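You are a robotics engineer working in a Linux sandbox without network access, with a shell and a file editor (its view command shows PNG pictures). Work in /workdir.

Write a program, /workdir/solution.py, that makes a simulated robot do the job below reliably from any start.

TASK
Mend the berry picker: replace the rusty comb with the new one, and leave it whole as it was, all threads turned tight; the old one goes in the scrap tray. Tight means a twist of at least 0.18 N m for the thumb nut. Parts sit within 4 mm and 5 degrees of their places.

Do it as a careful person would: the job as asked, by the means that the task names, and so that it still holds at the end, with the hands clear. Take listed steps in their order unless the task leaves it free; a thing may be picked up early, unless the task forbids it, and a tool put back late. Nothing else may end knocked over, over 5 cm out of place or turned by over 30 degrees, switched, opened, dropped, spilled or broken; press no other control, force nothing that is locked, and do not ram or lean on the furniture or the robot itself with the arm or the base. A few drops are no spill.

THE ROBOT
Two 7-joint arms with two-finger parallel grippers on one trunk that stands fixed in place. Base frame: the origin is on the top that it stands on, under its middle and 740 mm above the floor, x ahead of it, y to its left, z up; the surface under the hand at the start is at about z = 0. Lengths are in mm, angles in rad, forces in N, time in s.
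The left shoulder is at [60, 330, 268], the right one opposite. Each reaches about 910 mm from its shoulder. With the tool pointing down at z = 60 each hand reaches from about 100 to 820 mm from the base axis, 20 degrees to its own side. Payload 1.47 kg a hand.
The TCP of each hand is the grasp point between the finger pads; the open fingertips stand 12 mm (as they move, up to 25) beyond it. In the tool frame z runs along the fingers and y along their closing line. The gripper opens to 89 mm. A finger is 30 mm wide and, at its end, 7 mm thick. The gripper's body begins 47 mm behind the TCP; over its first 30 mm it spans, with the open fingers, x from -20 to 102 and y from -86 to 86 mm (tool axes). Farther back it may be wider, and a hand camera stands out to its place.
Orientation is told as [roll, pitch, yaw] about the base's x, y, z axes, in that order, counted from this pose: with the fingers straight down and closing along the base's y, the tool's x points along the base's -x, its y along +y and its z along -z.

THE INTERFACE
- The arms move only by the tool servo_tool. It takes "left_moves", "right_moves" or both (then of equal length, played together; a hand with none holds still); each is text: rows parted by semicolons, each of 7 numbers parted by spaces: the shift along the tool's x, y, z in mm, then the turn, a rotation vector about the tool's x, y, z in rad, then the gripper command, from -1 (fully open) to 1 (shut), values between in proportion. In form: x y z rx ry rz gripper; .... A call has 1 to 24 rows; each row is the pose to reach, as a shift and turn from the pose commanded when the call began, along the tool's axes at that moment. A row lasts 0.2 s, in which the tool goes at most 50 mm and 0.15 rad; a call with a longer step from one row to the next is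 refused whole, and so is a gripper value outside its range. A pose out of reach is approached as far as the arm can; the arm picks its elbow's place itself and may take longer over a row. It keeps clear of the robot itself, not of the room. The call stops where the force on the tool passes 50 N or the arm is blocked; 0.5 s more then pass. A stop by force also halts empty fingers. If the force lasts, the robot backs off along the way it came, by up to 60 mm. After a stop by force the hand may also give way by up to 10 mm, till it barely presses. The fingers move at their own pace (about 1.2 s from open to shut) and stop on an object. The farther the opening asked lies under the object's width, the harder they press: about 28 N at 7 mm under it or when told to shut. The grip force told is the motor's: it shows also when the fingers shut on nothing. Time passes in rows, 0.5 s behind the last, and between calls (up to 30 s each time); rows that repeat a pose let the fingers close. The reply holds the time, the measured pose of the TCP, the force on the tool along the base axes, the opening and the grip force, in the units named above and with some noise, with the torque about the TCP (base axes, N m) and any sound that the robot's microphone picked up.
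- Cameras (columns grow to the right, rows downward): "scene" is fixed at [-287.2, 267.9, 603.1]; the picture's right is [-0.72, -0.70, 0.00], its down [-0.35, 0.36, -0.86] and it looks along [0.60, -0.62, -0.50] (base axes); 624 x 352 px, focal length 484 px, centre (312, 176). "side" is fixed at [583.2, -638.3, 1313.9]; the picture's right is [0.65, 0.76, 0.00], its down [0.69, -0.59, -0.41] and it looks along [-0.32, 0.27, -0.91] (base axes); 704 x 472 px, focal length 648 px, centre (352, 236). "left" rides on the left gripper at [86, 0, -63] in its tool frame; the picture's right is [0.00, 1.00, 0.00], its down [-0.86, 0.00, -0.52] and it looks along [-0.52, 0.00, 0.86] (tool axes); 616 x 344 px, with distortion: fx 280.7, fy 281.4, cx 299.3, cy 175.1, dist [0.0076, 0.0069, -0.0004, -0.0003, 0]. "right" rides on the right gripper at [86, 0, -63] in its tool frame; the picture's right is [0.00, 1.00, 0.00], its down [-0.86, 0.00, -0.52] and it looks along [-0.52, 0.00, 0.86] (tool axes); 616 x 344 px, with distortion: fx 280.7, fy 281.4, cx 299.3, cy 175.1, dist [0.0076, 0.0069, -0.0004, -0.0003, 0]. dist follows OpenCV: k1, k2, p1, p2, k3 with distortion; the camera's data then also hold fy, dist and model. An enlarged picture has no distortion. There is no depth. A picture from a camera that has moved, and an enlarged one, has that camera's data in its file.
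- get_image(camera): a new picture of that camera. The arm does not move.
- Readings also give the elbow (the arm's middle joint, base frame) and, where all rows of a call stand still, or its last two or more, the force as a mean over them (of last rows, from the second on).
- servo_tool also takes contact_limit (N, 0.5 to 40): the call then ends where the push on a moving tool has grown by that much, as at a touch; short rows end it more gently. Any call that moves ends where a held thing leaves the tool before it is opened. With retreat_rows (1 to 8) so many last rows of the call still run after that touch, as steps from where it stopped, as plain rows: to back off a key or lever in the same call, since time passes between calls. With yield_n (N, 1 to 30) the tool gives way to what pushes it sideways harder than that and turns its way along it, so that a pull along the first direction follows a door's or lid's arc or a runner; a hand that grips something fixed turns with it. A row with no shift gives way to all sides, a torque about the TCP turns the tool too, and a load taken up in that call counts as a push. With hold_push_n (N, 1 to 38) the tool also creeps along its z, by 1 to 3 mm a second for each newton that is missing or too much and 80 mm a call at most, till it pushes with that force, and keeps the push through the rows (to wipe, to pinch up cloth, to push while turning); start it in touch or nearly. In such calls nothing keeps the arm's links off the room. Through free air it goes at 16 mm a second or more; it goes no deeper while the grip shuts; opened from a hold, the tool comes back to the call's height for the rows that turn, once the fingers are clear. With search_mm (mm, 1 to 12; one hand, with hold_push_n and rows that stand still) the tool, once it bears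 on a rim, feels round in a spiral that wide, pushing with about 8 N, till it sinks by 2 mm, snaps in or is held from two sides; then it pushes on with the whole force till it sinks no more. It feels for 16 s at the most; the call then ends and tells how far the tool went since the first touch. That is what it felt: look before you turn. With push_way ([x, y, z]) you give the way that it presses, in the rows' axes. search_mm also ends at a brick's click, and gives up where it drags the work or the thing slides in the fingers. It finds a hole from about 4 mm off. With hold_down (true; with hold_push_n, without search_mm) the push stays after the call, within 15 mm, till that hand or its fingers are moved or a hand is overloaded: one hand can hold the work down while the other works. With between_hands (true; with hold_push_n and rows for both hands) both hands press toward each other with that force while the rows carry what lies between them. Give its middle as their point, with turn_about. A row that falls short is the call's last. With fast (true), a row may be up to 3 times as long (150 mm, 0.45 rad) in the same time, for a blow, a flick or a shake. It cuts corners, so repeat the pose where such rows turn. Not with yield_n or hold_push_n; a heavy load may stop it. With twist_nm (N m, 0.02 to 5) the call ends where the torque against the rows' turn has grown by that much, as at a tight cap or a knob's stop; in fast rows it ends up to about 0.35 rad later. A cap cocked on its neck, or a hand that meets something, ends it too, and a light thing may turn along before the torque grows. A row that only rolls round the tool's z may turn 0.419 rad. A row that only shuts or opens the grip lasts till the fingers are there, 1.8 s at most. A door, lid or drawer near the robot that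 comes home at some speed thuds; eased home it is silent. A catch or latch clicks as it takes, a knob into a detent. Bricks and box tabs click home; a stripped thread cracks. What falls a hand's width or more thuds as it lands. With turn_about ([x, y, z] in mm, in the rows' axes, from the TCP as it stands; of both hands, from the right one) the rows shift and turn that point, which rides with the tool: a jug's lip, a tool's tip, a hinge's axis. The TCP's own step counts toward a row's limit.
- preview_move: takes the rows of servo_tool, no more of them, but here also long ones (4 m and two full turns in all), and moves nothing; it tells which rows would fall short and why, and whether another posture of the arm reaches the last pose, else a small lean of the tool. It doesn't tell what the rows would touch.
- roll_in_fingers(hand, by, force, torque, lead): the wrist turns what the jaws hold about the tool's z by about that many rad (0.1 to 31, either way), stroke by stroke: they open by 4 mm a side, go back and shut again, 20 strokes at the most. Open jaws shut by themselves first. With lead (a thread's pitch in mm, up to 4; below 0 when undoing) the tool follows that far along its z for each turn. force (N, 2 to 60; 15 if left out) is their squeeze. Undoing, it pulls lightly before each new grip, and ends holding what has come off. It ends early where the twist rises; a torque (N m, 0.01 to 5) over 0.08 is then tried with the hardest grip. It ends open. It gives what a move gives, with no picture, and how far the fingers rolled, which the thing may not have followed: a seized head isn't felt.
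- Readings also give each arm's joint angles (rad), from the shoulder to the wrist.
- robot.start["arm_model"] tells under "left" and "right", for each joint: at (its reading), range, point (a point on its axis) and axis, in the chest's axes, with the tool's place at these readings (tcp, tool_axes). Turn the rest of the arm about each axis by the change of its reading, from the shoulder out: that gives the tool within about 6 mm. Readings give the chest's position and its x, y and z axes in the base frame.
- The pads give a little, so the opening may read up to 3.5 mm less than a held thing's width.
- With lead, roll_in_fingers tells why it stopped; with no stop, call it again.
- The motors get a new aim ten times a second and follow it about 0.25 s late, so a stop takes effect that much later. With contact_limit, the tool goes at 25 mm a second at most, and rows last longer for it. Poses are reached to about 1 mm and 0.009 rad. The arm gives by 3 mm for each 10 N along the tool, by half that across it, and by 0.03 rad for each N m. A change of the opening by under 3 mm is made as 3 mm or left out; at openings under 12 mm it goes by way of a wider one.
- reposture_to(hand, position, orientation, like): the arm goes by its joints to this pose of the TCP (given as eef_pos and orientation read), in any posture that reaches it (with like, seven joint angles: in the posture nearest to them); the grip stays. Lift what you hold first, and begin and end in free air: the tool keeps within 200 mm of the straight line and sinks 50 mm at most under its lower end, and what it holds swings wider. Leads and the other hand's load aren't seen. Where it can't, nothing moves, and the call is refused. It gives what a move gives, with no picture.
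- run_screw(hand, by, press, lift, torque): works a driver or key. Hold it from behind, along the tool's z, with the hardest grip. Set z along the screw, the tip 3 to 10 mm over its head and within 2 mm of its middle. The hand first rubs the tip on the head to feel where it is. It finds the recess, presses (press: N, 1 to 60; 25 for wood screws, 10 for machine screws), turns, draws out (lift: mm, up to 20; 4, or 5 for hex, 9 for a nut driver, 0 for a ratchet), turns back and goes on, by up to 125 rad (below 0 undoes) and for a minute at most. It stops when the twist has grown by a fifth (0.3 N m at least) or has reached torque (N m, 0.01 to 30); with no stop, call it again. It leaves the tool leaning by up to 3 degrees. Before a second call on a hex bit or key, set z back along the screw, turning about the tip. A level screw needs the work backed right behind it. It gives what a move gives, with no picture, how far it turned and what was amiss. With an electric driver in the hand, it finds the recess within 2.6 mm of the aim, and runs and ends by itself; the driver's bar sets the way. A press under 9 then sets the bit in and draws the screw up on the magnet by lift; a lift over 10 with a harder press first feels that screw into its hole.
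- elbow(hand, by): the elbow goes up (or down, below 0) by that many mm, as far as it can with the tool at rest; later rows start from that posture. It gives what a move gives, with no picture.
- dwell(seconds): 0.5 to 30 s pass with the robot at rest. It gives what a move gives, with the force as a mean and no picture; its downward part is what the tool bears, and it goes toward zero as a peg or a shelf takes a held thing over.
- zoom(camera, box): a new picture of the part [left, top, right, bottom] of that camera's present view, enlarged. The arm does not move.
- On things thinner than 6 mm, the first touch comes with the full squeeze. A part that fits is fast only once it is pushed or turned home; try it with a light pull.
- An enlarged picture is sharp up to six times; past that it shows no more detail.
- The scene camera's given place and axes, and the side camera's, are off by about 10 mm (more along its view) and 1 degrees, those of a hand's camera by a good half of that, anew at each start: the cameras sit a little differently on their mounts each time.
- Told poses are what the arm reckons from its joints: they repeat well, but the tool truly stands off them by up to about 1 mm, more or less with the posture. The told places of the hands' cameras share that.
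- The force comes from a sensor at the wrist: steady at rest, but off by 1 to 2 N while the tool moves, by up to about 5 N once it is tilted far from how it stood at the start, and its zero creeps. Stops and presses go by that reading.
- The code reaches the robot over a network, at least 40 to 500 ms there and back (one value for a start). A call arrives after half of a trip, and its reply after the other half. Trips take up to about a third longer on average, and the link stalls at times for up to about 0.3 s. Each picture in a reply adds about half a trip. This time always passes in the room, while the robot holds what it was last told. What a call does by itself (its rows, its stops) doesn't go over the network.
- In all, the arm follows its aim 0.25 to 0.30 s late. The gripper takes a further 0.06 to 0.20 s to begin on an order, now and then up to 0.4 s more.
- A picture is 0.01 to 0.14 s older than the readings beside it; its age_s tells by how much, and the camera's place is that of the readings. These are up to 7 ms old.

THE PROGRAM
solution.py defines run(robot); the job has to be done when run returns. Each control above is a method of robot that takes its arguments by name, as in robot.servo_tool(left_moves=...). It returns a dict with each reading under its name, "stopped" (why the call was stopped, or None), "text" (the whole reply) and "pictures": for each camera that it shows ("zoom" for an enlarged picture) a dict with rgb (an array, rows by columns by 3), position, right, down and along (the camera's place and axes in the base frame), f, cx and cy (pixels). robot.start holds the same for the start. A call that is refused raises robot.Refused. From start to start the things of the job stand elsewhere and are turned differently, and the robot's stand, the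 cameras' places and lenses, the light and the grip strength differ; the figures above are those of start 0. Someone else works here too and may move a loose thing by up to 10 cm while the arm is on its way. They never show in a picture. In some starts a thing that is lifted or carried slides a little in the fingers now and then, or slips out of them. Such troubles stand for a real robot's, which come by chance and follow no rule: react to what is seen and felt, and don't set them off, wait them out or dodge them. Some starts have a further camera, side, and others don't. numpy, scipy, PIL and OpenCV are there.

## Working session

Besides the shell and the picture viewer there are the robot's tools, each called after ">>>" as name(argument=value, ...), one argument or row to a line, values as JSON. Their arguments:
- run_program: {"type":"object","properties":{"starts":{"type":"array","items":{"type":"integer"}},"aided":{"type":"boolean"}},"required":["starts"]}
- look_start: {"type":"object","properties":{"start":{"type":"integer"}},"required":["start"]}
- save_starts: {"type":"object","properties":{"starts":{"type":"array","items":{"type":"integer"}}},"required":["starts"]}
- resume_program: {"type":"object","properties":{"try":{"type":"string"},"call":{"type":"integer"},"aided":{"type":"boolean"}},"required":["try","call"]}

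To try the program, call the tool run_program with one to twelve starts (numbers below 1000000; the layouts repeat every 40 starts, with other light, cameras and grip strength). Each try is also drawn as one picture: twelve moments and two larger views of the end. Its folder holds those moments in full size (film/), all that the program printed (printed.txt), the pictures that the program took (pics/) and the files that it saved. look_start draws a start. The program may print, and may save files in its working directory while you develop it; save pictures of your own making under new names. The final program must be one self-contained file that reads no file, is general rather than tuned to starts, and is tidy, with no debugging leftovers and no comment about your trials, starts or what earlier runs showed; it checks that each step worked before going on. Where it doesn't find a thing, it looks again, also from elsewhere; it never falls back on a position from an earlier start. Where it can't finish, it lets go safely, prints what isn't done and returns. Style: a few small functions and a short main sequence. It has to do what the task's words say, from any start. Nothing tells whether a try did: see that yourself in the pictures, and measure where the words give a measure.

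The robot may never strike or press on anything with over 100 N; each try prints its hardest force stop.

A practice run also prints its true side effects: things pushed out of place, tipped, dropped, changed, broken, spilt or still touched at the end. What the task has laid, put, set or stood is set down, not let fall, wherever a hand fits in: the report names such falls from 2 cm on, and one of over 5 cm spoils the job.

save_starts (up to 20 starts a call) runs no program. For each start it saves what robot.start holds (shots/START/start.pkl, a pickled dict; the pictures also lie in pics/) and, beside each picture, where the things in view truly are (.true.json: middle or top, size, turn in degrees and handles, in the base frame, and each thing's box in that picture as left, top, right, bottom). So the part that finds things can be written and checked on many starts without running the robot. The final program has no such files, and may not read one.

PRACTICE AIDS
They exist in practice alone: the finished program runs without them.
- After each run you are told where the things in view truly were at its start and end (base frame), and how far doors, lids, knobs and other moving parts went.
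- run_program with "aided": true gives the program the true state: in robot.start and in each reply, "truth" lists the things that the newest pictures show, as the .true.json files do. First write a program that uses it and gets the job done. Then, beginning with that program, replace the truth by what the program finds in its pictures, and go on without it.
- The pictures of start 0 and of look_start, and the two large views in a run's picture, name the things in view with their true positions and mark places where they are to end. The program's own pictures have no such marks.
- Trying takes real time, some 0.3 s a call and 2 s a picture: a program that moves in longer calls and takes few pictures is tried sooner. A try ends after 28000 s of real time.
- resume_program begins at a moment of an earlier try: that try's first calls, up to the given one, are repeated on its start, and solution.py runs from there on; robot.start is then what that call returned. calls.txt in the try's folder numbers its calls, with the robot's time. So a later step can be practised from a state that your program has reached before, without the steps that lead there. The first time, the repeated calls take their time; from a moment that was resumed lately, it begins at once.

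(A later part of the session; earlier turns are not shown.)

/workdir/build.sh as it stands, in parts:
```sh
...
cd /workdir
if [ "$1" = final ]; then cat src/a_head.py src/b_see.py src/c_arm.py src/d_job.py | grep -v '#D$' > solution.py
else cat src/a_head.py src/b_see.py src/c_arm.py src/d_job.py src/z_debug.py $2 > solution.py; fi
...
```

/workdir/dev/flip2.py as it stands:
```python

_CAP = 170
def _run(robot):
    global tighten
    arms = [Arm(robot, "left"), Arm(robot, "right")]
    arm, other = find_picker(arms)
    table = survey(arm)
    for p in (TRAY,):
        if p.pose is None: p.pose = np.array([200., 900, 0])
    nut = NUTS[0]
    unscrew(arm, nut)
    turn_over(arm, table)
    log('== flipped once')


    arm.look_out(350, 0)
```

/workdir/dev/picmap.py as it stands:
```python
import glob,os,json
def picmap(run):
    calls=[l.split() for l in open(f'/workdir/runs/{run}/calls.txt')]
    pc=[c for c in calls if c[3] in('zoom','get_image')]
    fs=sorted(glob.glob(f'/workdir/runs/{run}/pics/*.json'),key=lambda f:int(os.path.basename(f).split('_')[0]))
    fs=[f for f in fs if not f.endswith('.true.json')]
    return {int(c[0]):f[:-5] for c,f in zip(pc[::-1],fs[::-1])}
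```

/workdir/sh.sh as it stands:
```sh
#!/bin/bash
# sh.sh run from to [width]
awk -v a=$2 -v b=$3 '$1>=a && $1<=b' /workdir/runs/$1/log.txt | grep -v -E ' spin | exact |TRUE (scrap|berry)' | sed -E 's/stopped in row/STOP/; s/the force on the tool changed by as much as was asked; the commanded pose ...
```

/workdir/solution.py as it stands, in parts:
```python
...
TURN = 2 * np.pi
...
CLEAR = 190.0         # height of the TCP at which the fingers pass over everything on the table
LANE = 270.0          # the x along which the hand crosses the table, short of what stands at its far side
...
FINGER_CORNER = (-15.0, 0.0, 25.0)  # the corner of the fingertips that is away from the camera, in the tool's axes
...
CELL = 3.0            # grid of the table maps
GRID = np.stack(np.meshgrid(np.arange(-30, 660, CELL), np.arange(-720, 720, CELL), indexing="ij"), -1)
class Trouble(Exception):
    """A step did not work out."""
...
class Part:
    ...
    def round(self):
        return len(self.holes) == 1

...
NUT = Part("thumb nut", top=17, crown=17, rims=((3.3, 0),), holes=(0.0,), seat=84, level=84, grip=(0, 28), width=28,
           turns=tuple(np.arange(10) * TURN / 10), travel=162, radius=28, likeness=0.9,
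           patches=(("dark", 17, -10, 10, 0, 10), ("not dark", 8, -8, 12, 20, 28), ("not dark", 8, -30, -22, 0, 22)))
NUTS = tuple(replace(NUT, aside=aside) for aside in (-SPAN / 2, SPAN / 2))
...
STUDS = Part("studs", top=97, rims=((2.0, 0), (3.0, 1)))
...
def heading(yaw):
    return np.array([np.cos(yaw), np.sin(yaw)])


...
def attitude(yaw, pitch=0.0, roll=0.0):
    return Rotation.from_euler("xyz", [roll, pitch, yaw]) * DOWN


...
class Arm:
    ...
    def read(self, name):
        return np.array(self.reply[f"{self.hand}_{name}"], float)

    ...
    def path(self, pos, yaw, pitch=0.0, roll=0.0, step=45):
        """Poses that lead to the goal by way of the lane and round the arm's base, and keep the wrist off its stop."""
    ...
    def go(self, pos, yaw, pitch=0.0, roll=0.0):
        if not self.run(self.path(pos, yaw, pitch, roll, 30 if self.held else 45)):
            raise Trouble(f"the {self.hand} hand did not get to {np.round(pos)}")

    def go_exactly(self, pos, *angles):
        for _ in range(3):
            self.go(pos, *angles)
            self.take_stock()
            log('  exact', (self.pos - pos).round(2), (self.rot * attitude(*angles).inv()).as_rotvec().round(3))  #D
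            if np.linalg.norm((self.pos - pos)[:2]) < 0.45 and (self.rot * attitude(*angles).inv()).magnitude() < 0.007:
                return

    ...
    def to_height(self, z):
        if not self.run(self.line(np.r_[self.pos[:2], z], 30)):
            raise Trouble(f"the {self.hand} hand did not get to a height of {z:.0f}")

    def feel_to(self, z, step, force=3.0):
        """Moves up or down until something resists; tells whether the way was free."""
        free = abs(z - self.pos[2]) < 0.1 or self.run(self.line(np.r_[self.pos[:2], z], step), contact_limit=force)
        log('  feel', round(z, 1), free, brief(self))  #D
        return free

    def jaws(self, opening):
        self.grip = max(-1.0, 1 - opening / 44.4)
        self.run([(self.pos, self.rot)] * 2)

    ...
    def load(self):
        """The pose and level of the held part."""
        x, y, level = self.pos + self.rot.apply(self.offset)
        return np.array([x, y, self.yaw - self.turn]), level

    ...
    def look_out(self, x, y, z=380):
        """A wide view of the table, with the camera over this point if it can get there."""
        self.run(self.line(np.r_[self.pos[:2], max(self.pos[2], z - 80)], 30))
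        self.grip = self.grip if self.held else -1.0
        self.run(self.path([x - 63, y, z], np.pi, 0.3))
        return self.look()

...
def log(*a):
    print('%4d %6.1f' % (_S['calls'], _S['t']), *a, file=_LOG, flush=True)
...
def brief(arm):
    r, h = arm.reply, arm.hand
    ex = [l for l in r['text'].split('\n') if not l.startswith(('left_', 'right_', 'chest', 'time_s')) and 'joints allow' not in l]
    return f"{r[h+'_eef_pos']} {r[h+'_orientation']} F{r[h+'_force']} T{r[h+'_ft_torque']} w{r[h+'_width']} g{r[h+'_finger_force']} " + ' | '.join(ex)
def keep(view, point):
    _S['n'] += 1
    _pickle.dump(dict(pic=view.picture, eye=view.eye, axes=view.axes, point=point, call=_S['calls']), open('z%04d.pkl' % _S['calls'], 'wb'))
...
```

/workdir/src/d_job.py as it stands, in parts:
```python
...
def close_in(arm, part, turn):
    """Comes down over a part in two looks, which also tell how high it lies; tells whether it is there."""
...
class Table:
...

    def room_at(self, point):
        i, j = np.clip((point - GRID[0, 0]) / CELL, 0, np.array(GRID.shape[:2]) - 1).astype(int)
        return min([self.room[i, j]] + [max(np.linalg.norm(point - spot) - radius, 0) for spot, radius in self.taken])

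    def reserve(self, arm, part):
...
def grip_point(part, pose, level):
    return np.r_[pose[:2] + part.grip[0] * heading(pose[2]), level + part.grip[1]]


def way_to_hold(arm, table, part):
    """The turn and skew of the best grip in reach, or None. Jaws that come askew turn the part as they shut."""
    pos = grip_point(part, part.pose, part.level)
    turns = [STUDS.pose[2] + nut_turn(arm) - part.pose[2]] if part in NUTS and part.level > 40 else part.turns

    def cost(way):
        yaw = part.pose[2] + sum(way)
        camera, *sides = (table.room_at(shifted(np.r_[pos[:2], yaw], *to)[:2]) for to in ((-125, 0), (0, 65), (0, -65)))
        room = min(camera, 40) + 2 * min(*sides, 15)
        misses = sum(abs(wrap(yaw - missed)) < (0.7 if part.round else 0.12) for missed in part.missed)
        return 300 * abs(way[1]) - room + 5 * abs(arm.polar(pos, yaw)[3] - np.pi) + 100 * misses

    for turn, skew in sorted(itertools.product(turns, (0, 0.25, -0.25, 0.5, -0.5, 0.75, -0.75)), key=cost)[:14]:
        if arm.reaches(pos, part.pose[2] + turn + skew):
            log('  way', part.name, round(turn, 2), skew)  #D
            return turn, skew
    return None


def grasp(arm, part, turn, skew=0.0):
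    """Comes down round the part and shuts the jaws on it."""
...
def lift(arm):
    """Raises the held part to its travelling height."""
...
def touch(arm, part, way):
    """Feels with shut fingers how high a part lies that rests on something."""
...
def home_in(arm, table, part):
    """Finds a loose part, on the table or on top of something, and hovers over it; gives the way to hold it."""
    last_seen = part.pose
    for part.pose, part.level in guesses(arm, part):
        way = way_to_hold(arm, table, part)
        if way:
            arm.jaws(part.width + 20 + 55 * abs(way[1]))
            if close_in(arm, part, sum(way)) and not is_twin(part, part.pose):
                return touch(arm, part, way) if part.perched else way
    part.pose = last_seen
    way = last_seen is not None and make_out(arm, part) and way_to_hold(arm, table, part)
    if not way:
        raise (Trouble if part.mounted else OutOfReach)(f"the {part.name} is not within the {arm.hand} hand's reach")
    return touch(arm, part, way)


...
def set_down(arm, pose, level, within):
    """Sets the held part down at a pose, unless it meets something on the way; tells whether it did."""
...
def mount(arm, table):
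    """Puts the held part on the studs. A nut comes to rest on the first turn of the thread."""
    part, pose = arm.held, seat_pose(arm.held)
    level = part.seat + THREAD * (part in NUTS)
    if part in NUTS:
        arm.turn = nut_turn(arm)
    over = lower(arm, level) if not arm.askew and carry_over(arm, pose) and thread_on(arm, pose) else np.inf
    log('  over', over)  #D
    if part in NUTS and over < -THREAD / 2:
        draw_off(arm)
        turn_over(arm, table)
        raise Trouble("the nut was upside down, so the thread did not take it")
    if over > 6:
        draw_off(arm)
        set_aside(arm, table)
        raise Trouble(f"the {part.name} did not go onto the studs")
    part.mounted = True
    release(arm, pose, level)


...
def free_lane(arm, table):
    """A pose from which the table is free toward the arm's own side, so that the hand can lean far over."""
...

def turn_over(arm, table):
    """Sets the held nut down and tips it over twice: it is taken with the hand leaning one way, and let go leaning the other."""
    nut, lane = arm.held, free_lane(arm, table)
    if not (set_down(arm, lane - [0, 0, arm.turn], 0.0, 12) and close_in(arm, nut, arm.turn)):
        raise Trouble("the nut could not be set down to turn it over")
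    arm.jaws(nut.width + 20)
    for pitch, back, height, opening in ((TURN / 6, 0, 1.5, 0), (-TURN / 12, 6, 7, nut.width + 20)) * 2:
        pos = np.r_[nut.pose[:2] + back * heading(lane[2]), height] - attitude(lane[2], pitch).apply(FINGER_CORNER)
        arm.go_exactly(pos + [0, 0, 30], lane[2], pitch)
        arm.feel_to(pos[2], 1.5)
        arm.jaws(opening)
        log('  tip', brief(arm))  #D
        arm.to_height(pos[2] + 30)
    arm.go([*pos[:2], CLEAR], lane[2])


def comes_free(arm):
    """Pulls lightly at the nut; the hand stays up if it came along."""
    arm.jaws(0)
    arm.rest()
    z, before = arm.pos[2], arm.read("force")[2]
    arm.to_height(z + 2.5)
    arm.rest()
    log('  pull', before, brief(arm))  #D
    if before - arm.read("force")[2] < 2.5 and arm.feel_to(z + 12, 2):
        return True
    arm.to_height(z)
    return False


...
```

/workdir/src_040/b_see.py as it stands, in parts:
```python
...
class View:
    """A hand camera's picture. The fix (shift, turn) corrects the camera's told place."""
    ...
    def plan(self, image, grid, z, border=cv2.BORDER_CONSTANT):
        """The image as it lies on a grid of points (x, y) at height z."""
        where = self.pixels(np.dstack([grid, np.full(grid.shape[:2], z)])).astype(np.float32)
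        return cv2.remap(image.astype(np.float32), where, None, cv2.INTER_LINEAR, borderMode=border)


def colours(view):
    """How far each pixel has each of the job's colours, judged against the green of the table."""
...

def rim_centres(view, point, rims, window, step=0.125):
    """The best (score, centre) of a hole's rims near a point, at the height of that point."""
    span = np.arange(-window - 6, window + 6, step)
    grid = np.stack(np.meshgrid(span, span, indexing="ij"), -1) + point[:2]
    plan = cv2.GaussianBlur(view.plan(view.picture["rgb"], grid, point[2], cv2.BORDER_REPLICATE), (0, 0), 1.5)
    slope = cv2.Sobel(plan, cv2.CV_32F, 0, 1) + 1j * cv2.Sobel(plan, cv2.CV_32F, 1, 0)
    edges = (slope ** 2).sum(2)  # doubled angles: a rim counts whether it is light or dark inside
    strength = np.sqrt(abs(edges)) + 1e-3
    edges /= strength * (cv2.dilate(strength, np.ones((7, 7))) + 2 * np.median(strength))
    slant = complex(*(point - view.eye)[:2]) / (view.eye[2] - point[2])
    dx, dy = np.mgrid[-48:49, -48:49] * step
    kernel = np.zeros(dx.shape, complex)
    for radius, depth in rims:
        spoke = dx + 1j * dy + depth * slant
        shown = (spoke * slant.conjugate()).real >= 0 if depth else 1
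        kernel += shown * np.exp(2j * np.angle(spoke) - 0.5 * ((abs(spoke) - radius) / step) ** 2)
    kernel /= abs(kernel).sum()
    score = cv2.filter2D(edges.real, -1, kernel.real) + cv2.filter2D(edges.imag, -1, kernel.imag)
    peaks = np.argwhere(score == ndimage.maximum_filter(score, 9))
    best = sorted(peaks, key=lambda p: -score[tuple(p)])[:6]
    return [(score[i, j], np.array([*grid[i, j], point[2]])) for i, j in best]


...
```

>>> run_program(
  starts=[137,154,177,194,140,123],
  aided=true,
)

```text
start 137: the program ran to its end; ended at 1628 s after 1400 calls; force stops 0; side effects: none; picture: runs/042_start137/film.png
truly, at the start (base frame, mm): new comb middle [195.0, -277.0, 7.0], turned -20.0 degrees; picker hood middle [215.0, -100.0, 51.0], turned -90.0 degrees; picker handle middle [217.0, -100.0, 106.0], turned -90.0 degrees; thumb nut middle [170.0, -54.0, 92.0], turned -90.0 degrees; thumb nut middle [170.0, -146.0, 92.0], turned -90.0 degrees; rusty comb middle [128.0, -100.0, 19.0], turned -90.0 degrees; scrap tray top [152.0, -534.0, 4.0], turned -59.0 degrees; picker leaflet middle [512.0, -239.0, 133.0], turned -93.0 degrees; berry punnet middle [570.0, 200.0, 35.0], turned -90.0 degrees; picker sole middle [215.0, -100.0, 49.0], turned -90.0 degrees; berry punnet middle [570.0, -700.0, 35.0], turned -90.0 degrees; scrap tray middle [152.0, -534.0, 11.0], turned -59.0 degrees
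truly, at the end (base frame, mm): new comb middle [128.0, -101.0, 19.0], turned -90.0 degrees; picker hood middle [215.0, -100.0, 51.0], turned -90.0 degrees; picker handle middle [217.0, -100.0, 106.0], turned -90.0 degrees; thumb nut middle [261.0, 169.0, 13.0], turned 71.0 degrees; thumb nut middle [170.0, -146.0, 92.0], turned 171.0 degrees; rusty comb middle [152.0, -527.0, 11.0], turned -150.0 degrees; scrap tray top [152.0, -534.0, 4.0], turned -59.0 degrees; picker sole middle [214.0, -99.0, 49.0], turned -90.0 degrees; picker leaflet middle [536.0, -247.0, 133.0], turned -95.0 degrees; scrap tray middle [152.0, -534.0, 11.0], turned -59.0 degrees
~~~~~~~~~~~~~~~~^^^^^^^^^^^^^^^^^^^^^
  File "solution.py", line 1238, in call
    if _S['calls'] > _CAP: raise SystemError('cap')
                           ^^^^^^^^^^^^^^^^^^^^^^^^
SystemError: cap

start 154: the program ran to its end; ended at 1525 s after 639 calls; force stops 0; side effects: none; picture: runs/042_start154/film.png
truly, at the start (base frame, mm): new comb middle [217.0, -300.0, 7.0], turned 51.0 degrees; picker hood middle [215.0, -100.0, 51.0], turned -90.0 degrees; picker handle middle [217.0, -100.0, 106.0], turned -90.0 degrees; thumb nut middle [170.0, -54.0, 92.0], turned -90.0 degrees; thumb nut middle [170.0, -146.0, 92.0], turned -90.0 degrees; rusty comb middle [128.0, -100.0, 19.0], turned -90.0 degrees; scrap tray top [158.0, -496.0, 4.0], turned -77.0 degrees; picker leaflet middle [510.0, -278.0, 133.0], turned -77.0 degrees; picker sole middle [215.0, -100.0, 49.0], turned -90.0 degrees; scrap tray middle [158.0, -496.0, 11.0], turned -77.0 degrees; berry punnet middle [570.0, -700.0, 35.0], turned -90.0 degrees; berry punnet middle [570.0, 200.0, 35.0], turned -90.0 degrees
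truly, at the end (base frame, mm): new comb middle [128.0, -101.0, 19.0], turned -89.0 degrees; picker hood middle [216.0, -100.0, 51.0], turned -90.0 degrees; picker handle middle [218.0, -100.0, 106.0], turned -89.0 degrees; thumb nut middle [170.0, -54.0, 92.0], turned 128.0 degrees; thumb nut middle [171.0, -146.0, 92.0], turned -126.0 degrees; rusty comb middle [153.0, -497.0, 11.0], turned -75.0 degrees; scrap tray top [158.0, -496.0, 4.0], turned -77.0 degrees; picker sole middle [215.0, -100.0, 49.0], turned -89.0 degrees
The picker is mended.

start 177: the program ran to its end; ended at 1330 s after 632 calls; force stops 0; side effects: none; picture: runs/042_start177/film.png
truly, at the start (base frame, mm): new comb middle [195.0, -277.0, 7.0], turned -20.0 degrees; picker hood middle [215.0, -100.0, 51.0], turned -90.0 degrees; picker handle middle [217.0, -100.0, 106.0], turned -90.0 degrees; thumb nut middle [170.0, -54.0, 92.0], turned -90.0 degrees; thumb nut middle [170.0, -146.0, 92.0], turned -90.0 degrees; rusty comb middle [128.0, -100.0, 19.0], turned -90.0 degrees; scrap tray top [152.0, -534.0, 4.0], turned -59.0 degrees; picker leaflet middle [512.0, -239.0, 133.0], turned -93.0 degrees; scrap tray middle [152.0, -534.0, 11.0], turned -59.0 degrees; berry punnet middle [570.0, -700.0, 35.0], turned -90.0 degrees; berry punnet middle [570.0, 200.0, 35.0], turned -90.0 degrees; picker sole middle [215.0, -100.0, 49.0], turned -90.0 degrees
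truly, at the end (base frame, mm): new comb middle [129.0, -101.0, 19.0], turned -89.0 degrees; picker hood middle [216.0, -101.0, 51.0], turned -90.0 degrees; picker handle middle [218.0, -99.0, 106.0], turned -90.0 degrees; thumb nut middle [170.0, -54.0, 92.0], turned -101.0 degrees; thumb nut middle [171.0, -146.0, 92.0], turned -63.0 degrees; rusty comb middle [147.0, -529.0, 11.0], turned -150.0 degrees; scrap tray top [152.0, -534.0, 4.0], turned -59.0 degrees; picker sole middle [216.0, -99.0, 49.0], turned -90.0 degrees; picker leaflet middle [512.0, -239.0, 133.0], turned -93.0 degrees
The picker is mended.

start 194: the program ran to its end; ended at 1472 s after 692 calls; force stops 0; side effects: none; picture: runs/042_start194/film.png
truly, at the start (base frame, mm): new comb middle [217.0, -300.0, 7.0], turned 51.0 degrees; picker hood middle [215.0, -100.0, 51.0], turned -90.0 degrees; picker handle middle [217.0, -100.0, 106.0], turned -90.0 degrees; thumb nut middle [170.0, -54.0, 92.0], turned -90.0 degrees; thumb nut middle [170.0, -146.0, 92.0], turned -90.0 degrees; rusty comb middle [128.0, -100.0, 19.0], turned -90.0 degrees; scrap tray top [158.0, -496.0, 4.0], turned -77.0 degrees; picker leaflet middle [510.0, -278.0, 133.0], turned -77.0 degrees; picker sole middle [215.0, -100.0, 49.0], turned -90.0 degrees; scrap tray middle [158.0, -496.0, 11.0], turned -77.0 degrees; berry punnet middle [570.0, -700.0, 35.0], turned -90.0 degrees; berry punnet middle [570.0, 200.0, 35.0], turned -90.0 degrees
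truly, at the end (base frame, mm): new comb middle [128.0, -102.0, 19.0], turned -89.0 degrees; picker hood middle [214.0, -100.0, 51.0], turned -89.0 degrees; picker handle middle [217.0, -100.0, 106.0], turned -89.0 degrees; thumb nut middle [169.0, -55.0, 92.0], turned 101.0 degrees; thumb nut middle [171.0, -147.0, 92.0], turned -167.0 degrees; rusty comb middle [151.0, -496.0, 11.0], turned -75.0 degrees; scrap tray top [158.0, -496.0, 4.0], turned -77.0 degrees; picker sole middle [215.0, -100.0, 49.0], turned -89.0 degrees
The picker is mended.

start 140: the program ran to its end; ended at 1558 s after 652 calls; force stops 0; side effects: none; picture: runs/042_start140/film.png
truly, at the start (base frame, mm): new comb middle [182.0, 90.0, 7.0], turned -160.0 degrees; picker hood middle [265.0, 250.0, 51.0], turned -90.0 degrees; picker handle middle [267.0, 250.0, 106.0], turned -90.0 degrees; thumb nut middle [220.0, 296.0, 92.0], turned -90.0 degrees; thumb nut middle [220.0, 204.0, 92.0], turned -90.0 degrees; rusty comb middle [178.0, 250.0, 19.0], turned -90.0 degrees; scrap tray top [275.0, -145.0, 4.0], turned -117.0 degrees; picker leaflet middle [588.0, 101.0, 133.0], turned -94.0 degrees; berry punnet middle [620.0, 550.0, 35.0], turned -90.0 degrees; picker sole middle [265.0, 250.0, 49.0], turned -90.0 degrees; scrap tray middle [275.0, -145.0, 11.0], turned -117.0 degrees
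truly, at the end (base frame, mm): new comb middle [177.0, 249.0, 19.0], turned -89.0 degrees; picker hood middle [263.0, 250.0, 51.0], turned -90.0 degrees; picker handle middle [265.0, 251.0, 106.0], turned -90.0 degrees; thumb nut middle [219.0, 297.0, 92.0], turned 100.0 degrees; thumb nut middle [219.0, 205.0, 92.0], turned -52.0 degrees; rusty comb middle [281.0, -149.0, 11.0], turned 60.0 degrees; scrap tray top [275.0, -145.0, 4.0], turned -117.0 degrees; picker sole middle [264.0, 251.0, 49.0], turned -90.0 degrees; picker leaflet middle [588.0, 101.0, 133.0], turned -94.0 degrees
The picker is mended.

start 123: the program ran to its end; ended at 1469 s after 784 calls; force stops 0; side effects: none; picture: runs/042_start123/film.png
truly, at the start (base frame, mm): new comb middle [214.0, 70.0, 7.0], turned 89.0 degrees; picker hood middle [265.0, 250.0, 51.0], turned -90.0 degrees; picker handle middle [267.0, 250.0, 106.0], turned -90.0 degrees; thumb nut middle [220.0, 296.0, 92.0], turned -90.0 degrees; thumb nut middle [220.0, 204.0, 92.0], turned -90.0 degrees; rusty comb middle [178.0, 250.0, 19.0], turned -90.0 degrees; scrap tray top [179.0, -188.0, 4.0], turned -96.0 degrees; picker leaflet middle [537.0, 115.0, 133.0], turned -102.0 degrees; berry punnet middle [620.0, 550.0, 35.0], turned -90.0 degrees; picker sole middle [265.0, 250.0, 49.0], turned -90.0 degrees
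truly, at the end (base frame, mm): new comb middle [177.0, 249.0, 19.0], turned -89.0 degrees; picker hood middle [263.0, 249.0, 51.0], turned -91.0 degrees; picker handle middle [266.0, 251.0, 106.0], turned -90.0 degrees; thumb nut middle [219.0, 297.0, 92.0], turned -154.0 degrees; thumb nut middle [219.0, 205.0, 92.0], turned -151.0 degrees; rusty comb middle [183.0, -184.0, 11.0], turned 173.0 degrees; scrap tray top [179.0, -188.0, 4.0], turned -96.0 degrees; picker sole middle [264.0, 251.0, 49.0], turned -90.0 degrees; picker leaflet middle [537.0, 115.0, 133.0], turned -102.0 degrees
The picker is mended.
```

```bash
cd /workdir; grep -E '== |TROUBLE|SOUND|ASKEW' runs/042_start137/log.txt | cut -c1-130 | head -60
```

```text
  45   66.9 == 1 remove
  94  243.4 == 2 remove
 139  396.5 == 3 remove
 171  441.0 == 4 remove
 203  483.6 == 5 scrap
 273  600.1 == 6 fit
 329  684.4 == 7 fit
 378  741.0 == 8 fit
 421  790.7 == 9 fit
 500 1019.6 == 10 fit
 524 1055.8      SOUND ['heard: thud']
 525 1056.9   TROUBLE the left hand did not get to [171. -55. 190.] [226.5, 58.8, 190.8] [0.004, -0.003, 2.78] F[0.0, 0.3, 0.2] T[
1002 1367.0   TROUBLE the thumb nut is not within the left hand's reach [201.4, 58.2, 289.0] [0.003, 0.304, -3.142] F[-0.4, 0.4, 0
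1401 1627.9 == end
```

View /workdir/runs/042_start137/film.png

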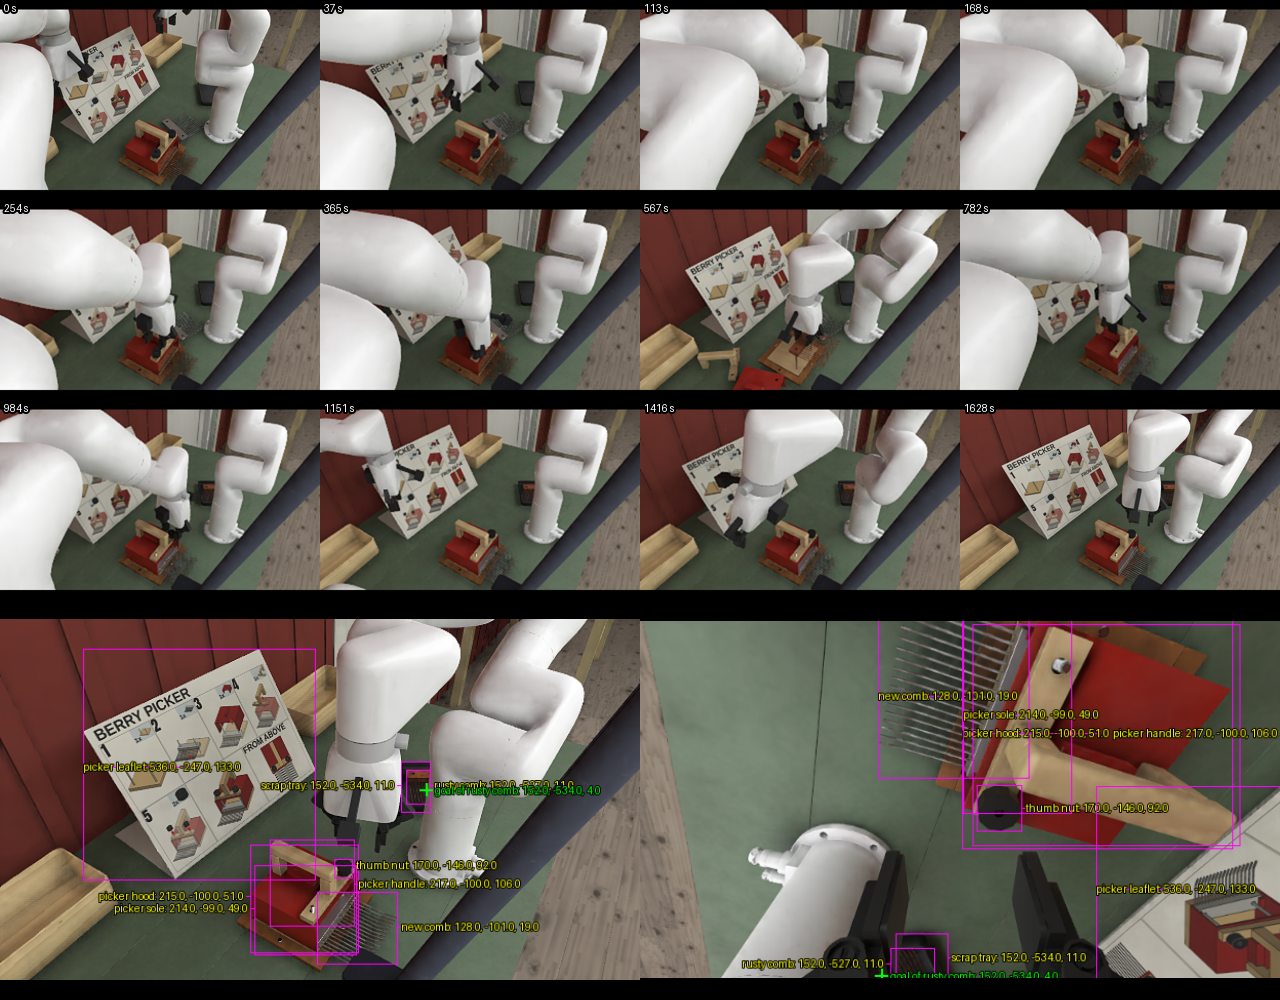

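```bash
cd /workdir; ./sh.sh 042_start137 518 580 210 | grep -v -E 'preview|TRUE (picker|new|rusty)' | head -70; grep -E 'TRUE (thumb|picker leaflet)' runs/042_start137/log.txt | awk '$1>520' | cut -c1-100 | head -30
```

```text
 518 1046.0 feel 28.0 True [303.5 220.2 27.9] [0.003 0.0 -1.62] F[-0.2 0.2 0.4] w43.2 g0.0 
 519 1047.7 TRUE thumb nut (304.0 220.0 9.0) 38.0 0
 519 1047.7 grasp thumb nut [303.5 220.3 27.9] [0.005 0.0 -1.62] F[-0.4 0.2 0.3] w28.7 g27.8 
 520 1049.6 TRUE thumb nut (304.0 220.0 170.0) 38.0 0
 523 1051.9 holes thumb nut 0.77 [[0.77 0.32]] [[1.38 -1.12]] 0.0
 523 1051.9 in hand thumb nut [[-1.06 1.43 0.01]] [303.8 220.1 190.0] [0.005 0.002 -1.62] F[-0.2 0.1 0.1] w28.7 g28.5 
 524 1055.8 TRUE thumb nut (257.0 146.0 17.0) -31.0 116
 524 1055.8 SOUND ['heard: thud']
 524 1055.8 stop left [226.6 58.8 190.9] [0.002 -0.003 2.777] F[-0.2 0.2 -0.1] w0.0 g15.3 heard: thud | STOP 16 (left hand): the held thing left the tool; the commanded pose is now the measured one
 525 1056.9 TRUE thumb nut (261.0 169.0 13.0) 71.0 90
 525 1056.9 TROUBLE the left hand did not get to [171. -55. 190.] [226.5 58.8 190.8] [0.004 -0.003 2.78] F[0.0 0.3 0.2] w0.0 g23.0 
 531 1063.4 on studs thumb nut [(0.97 [1.2 -92.84 2.6]) (0.95 [-139.8 147.16 2.6]) (0.9 [-97.8 15.16 2.6]) (0.88 [16.2 -287.84 4.7])]
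 535 1068.9 holes studs 0.59 [[0.78 0.41] [0.45 0.29]] [[-0.12 -0.25] [-0.12 0.0]] 92.25
 536 1068.9 way thumb nut 1.26 0
 538 1073.6 feel 190.0 True [225.1 58.2 190.0] [0.005 0.002 2.464] F[-0.3 0.1 0.3] w48.5 g0.1 
 540 1074.7 holes thumb nut 0.45 [[0.12 0.11]] None None
 545 1080.0 lookout thumb nut [(0.97 [141.0 -216.0 4.19] 0.0) (0.95 [36.0 249.0 2.62] 0.0) (0.92 [27.0 36.0 3.67] 0.0) (0.92 [264.0 168.0 5.24] 0.0)]
 546 1080.0 way thumb nut 3.77 0
 548 1086.1 feel 190.0 True [140.5 -216.1 190.1] [0.0 -0.003 1.674] F[-0.2 0.1 0.3] w48.5 g0.1 
 550 1087.2 holes thumb nut 0.45 [[0.22 0.21]] None None
 579 1088.4 way thumb nut 5.03 0
 524 1055.8      TRUE thumb nut (257.0, 146.0, 17.0) -31.0 116
 525 1056.9      TRUE thumb nut (261.0, 169.0, 13.0) 71.0 90
 652 1143.8      TRUE picker leaflet (536.0, -247.0, 133.0) -95.0 0
```

```bash
cd /workdir; ls runs/042_start137/pics | awk -F_ '$1>524 && $1<600' | head -30; cat dev/pm.py
```

```text
553_zoom.json
553_zoom.png
554_zoom.json
554_zoom.png
559_zoom.json
559_zoom.png
564_zoom.json
564_zoom.png
574_zoom.json
574_zoom.png
582_left.json
582_left.png
585_zoom.json
585_zoom.png
586_zoom.json
586_zoom.png
591_zoom.json
591_zoom.png
596_left.json
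596_left.png
import sys,cv2,numpy as np,json
sys.path.insert(0,'/workdir/dev')
from picmap import picmap
run,a,b=sys.argv[1],int(sys.argv[2]),int(sys.argv[3]); size=int(sys.argv[4]) if len(sys.argv)>4 else 200
m=picmap(run); T=[]
times={int(l.split()[0]):l.split()[1] for l in open(f'/workdir/runs/{run}/calls.txt')}
for c in sorted(m):
    if a<=c<=b:
        im=cv2.imread(m[c]+'.png'); j=json.load(open(m[c]+'.json')); h,w=im.shape[:2]; s=size/max(h,w); im=cv2.resize(im,None,fx=s,fy=s,interpolation=cv2.INTER_AREA)
        t=np.zeros((size,size,3),np.uint8); t[:im.shape[0],:im.shape[1]]=im[:size,:size]
        cv2.putText(t,f'{c} {times[c]}',(3,12),0,.45,(0,255,255),1)
        p=j.get('position') or j.get('camera',{}).get('position')
        cv2.putText(t,str([round(x) for x in p]),(3,size-5),0,.4,(255,255,0),1); T.append(t)
cols=1500//size
while len(T)%cols: T.append(0*T[0])
cv2.imwrite('/workdir/dev/m.png',np.vstack([np.hstack(T[i:i+cols]) for i in range(0,len(T),cols)]))
```

```bash
cd /workdir; ./sh.sh 042_start137 580 660 190 | grep -v -E 'preview|TRUE (picker [hs]|new|rusty)' | head -50; ./sh.sh 042_start137 985 1003 250 | grep -v preview | tail -8; python3 dev/pm.py 042_start137 525 600 300
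```

```text
 581 1098.1 feel 190.0 True [264.3 168.3 189.3] [0.005 -0.007 -2.304] F[-0.2 0.3 0.3] w48.5 g0.0 
 583 1099.2 holes thumb nut 0.45 [[0.26 0.25]] None None
 584 1100.4 lookout thumb nut [(0.97 [153.0 -195.0 4.19] 25.0) (0.97 [159.0 -177.0 4.19] 50.0) (0.95 [51.0 234.0 2.62] 25.0) (0.95 [63.0 222.0 2.62] 50.0)]
 585 1100.4 way thumb nut 5.03 0
 588 1110.1 feel 190.0 True [153.6 -195.3 188.7] [-0.007 0.001 2.938] F[-0.2 0.1 0.3] w48.5 g0.1 
 590 1111.2 holes thumb nut 0.45 [[0.28 0.25]] None None
 592 1112.4 way thumb nut -2.6 0
 595 1118.3 feel 190.0 True [159.4 -176.5 189.9] [0.002 0.004 1.579] F[-0.5 0.3 0.2] w48.5 g0.0 
 597 1119.4 holes thumb nut 0.45 [[0.28 0.28]] None None
 622 1130.2 lookout thumb nut [(0.96 [120.0 -225.0 3.67] 0.0) (0.95 [36.0 30.0 3.14] 0.0) (0.93 [516.0 -204.0 5.76] 0.0) (0.93 [465.0 -30.0 5.76] 0.0)]
 649 1130.2 way thumb nut 0.63 0
 652 1143.8 TRUE picker leaflet (536.0 -247.0 133.0) -95.0 0
 652 1143.8 feel 190.0 True [515.7 -202.3 190.5] [-0.002 0.003 0.106] F[-0.1 0.2 0.4] w48.5 g0.1 
 654 1145.1 holes thumb nut 0.45 [[0.31 0.3]] None None
 656 1146.5 way thumb nut 1.26 0
 658 1150.8 feel 190.0 True [465.7 -31.3 189.6] [0.003 0.005 0.735] F[-0.3 0.3 0.4] w48.5 g0.1 
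 660 1152.0 holes thumb nut 0.45 [[0.24 0.18]] None None
 985 1357.8 lookout thumb nut [(0.93 [267.0 165.0 4.19] 0.0) (0.91 [15.0 45.0 4.71] 0.0) (0.87 [45.0 351.0 3.67] 0.0) (0.86 [120.0 321.0 1.57] 0.0)]
1002 1367.0 lookout thumb nut [(0.97 [144.0 -219.0 3.67] 0.0) (0.98 [153.0 -198.0 3.67] 25.0) (0.96 [39.0 246.0 2.62] 0.0) (0.97 [159.0 -177.0 4.19] 50.0)]
1002 1367.0 TROUBLE the thumb nut is not within the left hand's reach [201.4 58.2 289.0] [0.003 0.304 -3.142] F[-0.4 0.4 0.3] w88.4 g0.2 
```

View /workdir/dev/m.png

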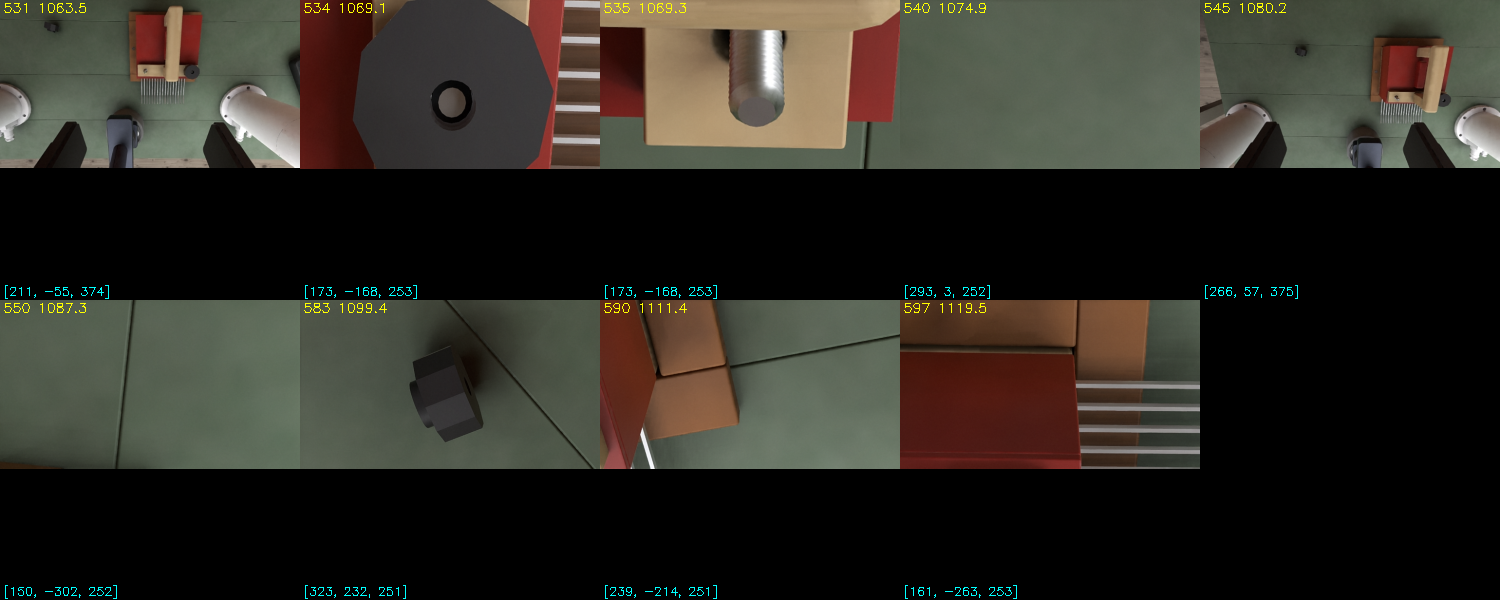

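```bash
cd /workdir; cp -r src src_042; python3 - <<'E'
p='src/b_see.py'; s=open(p).read()
s=s.replace('''def rim_centres(''','''def lying_pose(view, near):
    """The pose, with the yaw along its axis, of a nut that is seen from above to lie on its side near a point, or None."""
    span = np.arange(-36, 36, 0.5)
    grid = np.stack(np.meshgrid(span, span, indexing="ij"), -1) + near[:2]
    blobs, count = ndimage.label(ndimage.binary_opening(view.plan(colours(view)["dark"], grid, NUT.width / 2) > 0.5, iterations=4))
    for points in (grid[blobs == label + 1] for label in range(count)):
        spreads, axes = np.linalg.eigh(np.cov(points.T))
        length, width = np.sqrt(12 * spreads)
        log('  blob', points.mean(0), round(length, 1), round(width, 1), round(np.arctan2(axes[1, 0], axes[0, 0]), 2))  #D
        if 11 < length < 0.8 * width and 22 < width < 34:
            return np.r_[points.mean(0), np.arctan2(axes[1, 0], axes[0, 0])]
    return None


def rim_centres(''')
open(p,'w').write(s)

p='src/d_job.py'; s=open(p).read()
s=s.replace('''    def room_at(self, point):
        i, j = np.clip((point - GRID[0, 0]) / CELL, 0, np.array(GRID.shape[:2]) - 1).astype(int)
        return min([self.room[i, j]] + [max(np.linalg.norm(point - spot) - radius, 0) for spot, radius in self.taken])
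''','''    def free_at(self, point):
        return self.room[tuple(np.clip((point - GRID[0, 0]) / CELL, 0, np.array(GRID.shape[:2]) - 1).astype(int))]

    def room_at(self, point):
        return min([self.free_at(point)] + [max(np.linalg.norm(point - spot) - radius, 0) for spot, radius in self.taken])
''')
s=s.replace('''    pos = grip_point(part, part.pose, part.level)
    turns = [STUDS''','''    pos = grip_point(part, part.pose, part.level)
    if part.round and pos[0] > LANE + 130 and table.free_at(pos[:2]) < 10:
        return None  # a dark spot on one of the things that stand at the far side
    turns = [STUDS''')
s=s.replace('''                return touch(arm, part, way) if part.perched else way
    part.pose = last_seen
''','''                return touch(arm, part, way) if part.perched else way
            if part in NUTS and not part.perched and stand_up(arm, table, part):
                raise Trouble("the nut lay on its side")
    part.pose = last_seen
''')
a=s.index('def turn_over'); b=s.index('def comes_free')
s=s[:a]+'''def tip_over(arm, table, quarters):
    """Sets the held nut down and tips it by quarter turns: the hand takes it leaning one way and lets go leaning the other."""
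    nut, lane = arm.held, free_lane(arm, table)
    if not (set_down(arm, lane - [0, 0, arm.turn], 0.0, 12) and (arm.askew or close_in(arm, nut, arm.turn))):
        raise Trouble("the nut could not be set down to tip it over")
    arm.jaws(nut.width + 20)
    for pitch, back, height, opening in ((TURN / 6, 0, 1.5, 0), (-TURN / 12, 6, 7, nut.width + 20)) * quarters:
        pos = np.r_[nut.pose[:2] + back * heading(lane[2]), height] - attitude(lane[2], pitch).apply(FINGER_CORNER)
        arm.go_exactly(pos + [0, 0, 30], lane[2], pitch)
        arm.feel_to(pos[2], 1.5)
        arm.jaws(opening)
        log('  tip', brief(arm))  #D
        arm.to_height(pos[2] + 30)
    arm.go([*pos[:2], CLEAR], lane[2])


def stand_up(arm, table, nut):
    """Looks whether the nut lies on its side, and if so tips it onto a face; tells whether it did."""
    view = arm.look_out(*nut.pose[:2], CLEAR + 20)
    keep(view, np.r_[nut.pose[:2], 0])  #D
    pose = lying_pose(view, nut.pose)
    way = pose is not None and way_to_hold(arm, table, replace(nut, pose=pose, turns=(0.0, TURN / 2)))
    if way:
        nut.pose = pose
        grasp(arm, nut, *way)
        lift(arm)
        tip_over(arm, table, 1)
    return bool(way)


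'''+s[b:]
s=s.replace("turn_over(arm, table)","tip_over(arm, table, 2)")
open(p,'w').write(s)
E
grep -n 'turn_over' src/*.py dev/flip2.py | head; cat > dev/res137.py <<'E'
_RESUME = ('/workdir/runs/042_start137/state10.pkl', 10); _CAP = 900
E
./build.sh dev dev/res137.py; ls runs/042_start137/*.pkl | grep -E 'state|z05[2-9]'
cat > dev/ly.py <<'E'
import sys,pickle,numpy as np,os
os.chdir('/tmp'); sys.path.insert(0,'/workdir')
import solution as S
S.log=print
d=pickle.load(open('/workdir/runs/042_start137/state10.pkl','rb')); fix=d['arms'][0][1]
import glob
for f in sorted(glob.glob('/workdir/runs/042_start137/z*.pkl')):
    z=pickle.load(open(f,'rb'))
    if 525<z['call']<1003 and z['pic']['f']<300:
        v=S.View(z['pic'],fix)
        if np.linalg.norm(v.eye[:2]-[261,169])<200:
            print(z['call'],v.eye.round()); print(S.lying_pose(v,np.array([264.,168])))
E
python3 dev/ly.py
```

```text
dev/flip2.py:12:    turn_over(arm, table)
1292 solution.py
runs/042_start137/state01.pkl
runs/042_start137/state02.pkl
runs/042_start137/state03.pkl
runs/042_start137/state04.pkl
runs/042_start137/state05.pkl
runs/042_start137/state06.pkl
runs/042_start137/state07.pkl
runs/042_start137/state08.pkl
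runs/042_start137/state09.pkl
runs/042_start137/state10.pkl
runs/042_start137/z0523.pkl
runs/042_start137/z0531.pkl
runs/042_start137/z0534.pkl
runs/042_start137/z0535.pkl
runs/042_start137/z0540.pkl
runs/042_start137/z0545.pkl
runs/042_start137/z0550.pkl
runs/042_start137/z0583.pkl
runs/042_start137/z0584.pkl
runs/042_start137/z0590.pkl
runs/042_start137/z0597.pkl
545 [264.  58. 366.]
  blob [263.   168.76] 15.7 24.8 2.84
[263.   168.76   2.84]
584 [264.  58. 366.]
  blob [263.   168.76] 15.7 24.8 2.84
[263.   168.76   2.84]
622 [389. 150. 457.]
  blob [261.8  167.25] 16.0 23.5 2.79
[261.8  167.25   2.79]
665 [387. 300. 456.]
  blob [263.66 166.97] 16.0 25.3 2.66
[263.66 166.97   2.66]
812 [319. 151. 455.]
  blob [263.43 167.77] 16.1 24.2 2.66
[263.43 167.77   2.66]
844 [320. 301. 455.]
  blob [264.65 167.58] 15.6 25.7 2.7
[264.65 167.58   2.7 ]
888 [322.   0. 455.]
  blob [261.69 168.2 ] 15.8 25.6 2.94
[261.69 168.2    2.94]
1002 [264.  59. 365.]
  blob [262.96 168.17] 16.2 25.6 2.88
[262.96 168.17   2.88]
```

```bash
cd /workdir; sed -i 's/and 22 < width < 34/and 21 < width < 34/' src/b_see.py; ./build.sh dev dev/res137.py
```

```text
1292 solution.py
```

>>> resume_program(
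  try="042_start137",
  call=525,
  aided=true,
)

```text
start 137: the program ran to its end; ended at 1396 s after 400 calls; force stops 0; side effects: none; picture: runs/043_start137/film.png
truly, at the start (base frame, mm): new comb middle [195.0, -277.0, 7.0], turned -20.0 degrees; picker hood middle [215.0, -100.0, 51.0], turned -90.0 degrees; picker handle middle [217.0, -100.0, 106.0], turned -90.0 degrees; thumb nut middle [170.0, -54.0, 92.0], turned -90.0 degrees; thumb nut middle [170.0, -146.0, 92.0], turned -90.0 degrees; rusty comb middle [128.0, -100.0, 19.0], turned -90.0 degrees; scrap tray top [152.0, -534.0, 4.0], turned -59.0 degrees; picker leaflet middle [512.0, -239.0, 133.0], turned -93.0 degrees; berry punnet middle [570.0, 200.0, 35.0], turned -90.0 degrees; picker sole middle [215.0, -100.0, 49.0], turned -90.0 degrees; berry punnet middle [570.0, -700.0, 35.0], turned -90.0 degrees; scrap tray middle [152.0, -534.0, 11.0], turned -59.0 degrees
truly, at the end (base frame, mm): new comb middle [128.0, -101.0, 19.0], turned -90.0 degrees; picker hood middle [215.0, -100.0, 51.0], turned -90.0 degrees; picker handle middle [217.0, -100.0, 106.0], turned -90.0 degrees; thumb nut middle [372.0, 122.0, 13.0], turned 180.0 degrees; thumb nut middle [170.0, -146.0, 92.0], turned 171.0 degrees; rusty comb middle [152.0, -527.0, 11.0], turned -150.0 degrees; scrap tray top [152.0, -534.0, 4.0], turned -59.0 degrees; picker sole middle [214.0, -99.0, 49.0], turned -90.0 degrees; scrap tray middle [152.0, -534.0, 11.0], turned -59.0 degrees; picker leaflet middle [512.0, -239.0, 133.0], turned -93.0 degrees
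~~~~~~~~~~~~~~~~^^^^^^^^^^^^^^^^^^^^^
  File "solution.py", line 1272, in call
    if _S['calls'] > _CAP: raise SystemError('cap')
                           ^^^^^^^^^^^^^^^^^^^^^^^^
SystemError: cap
```

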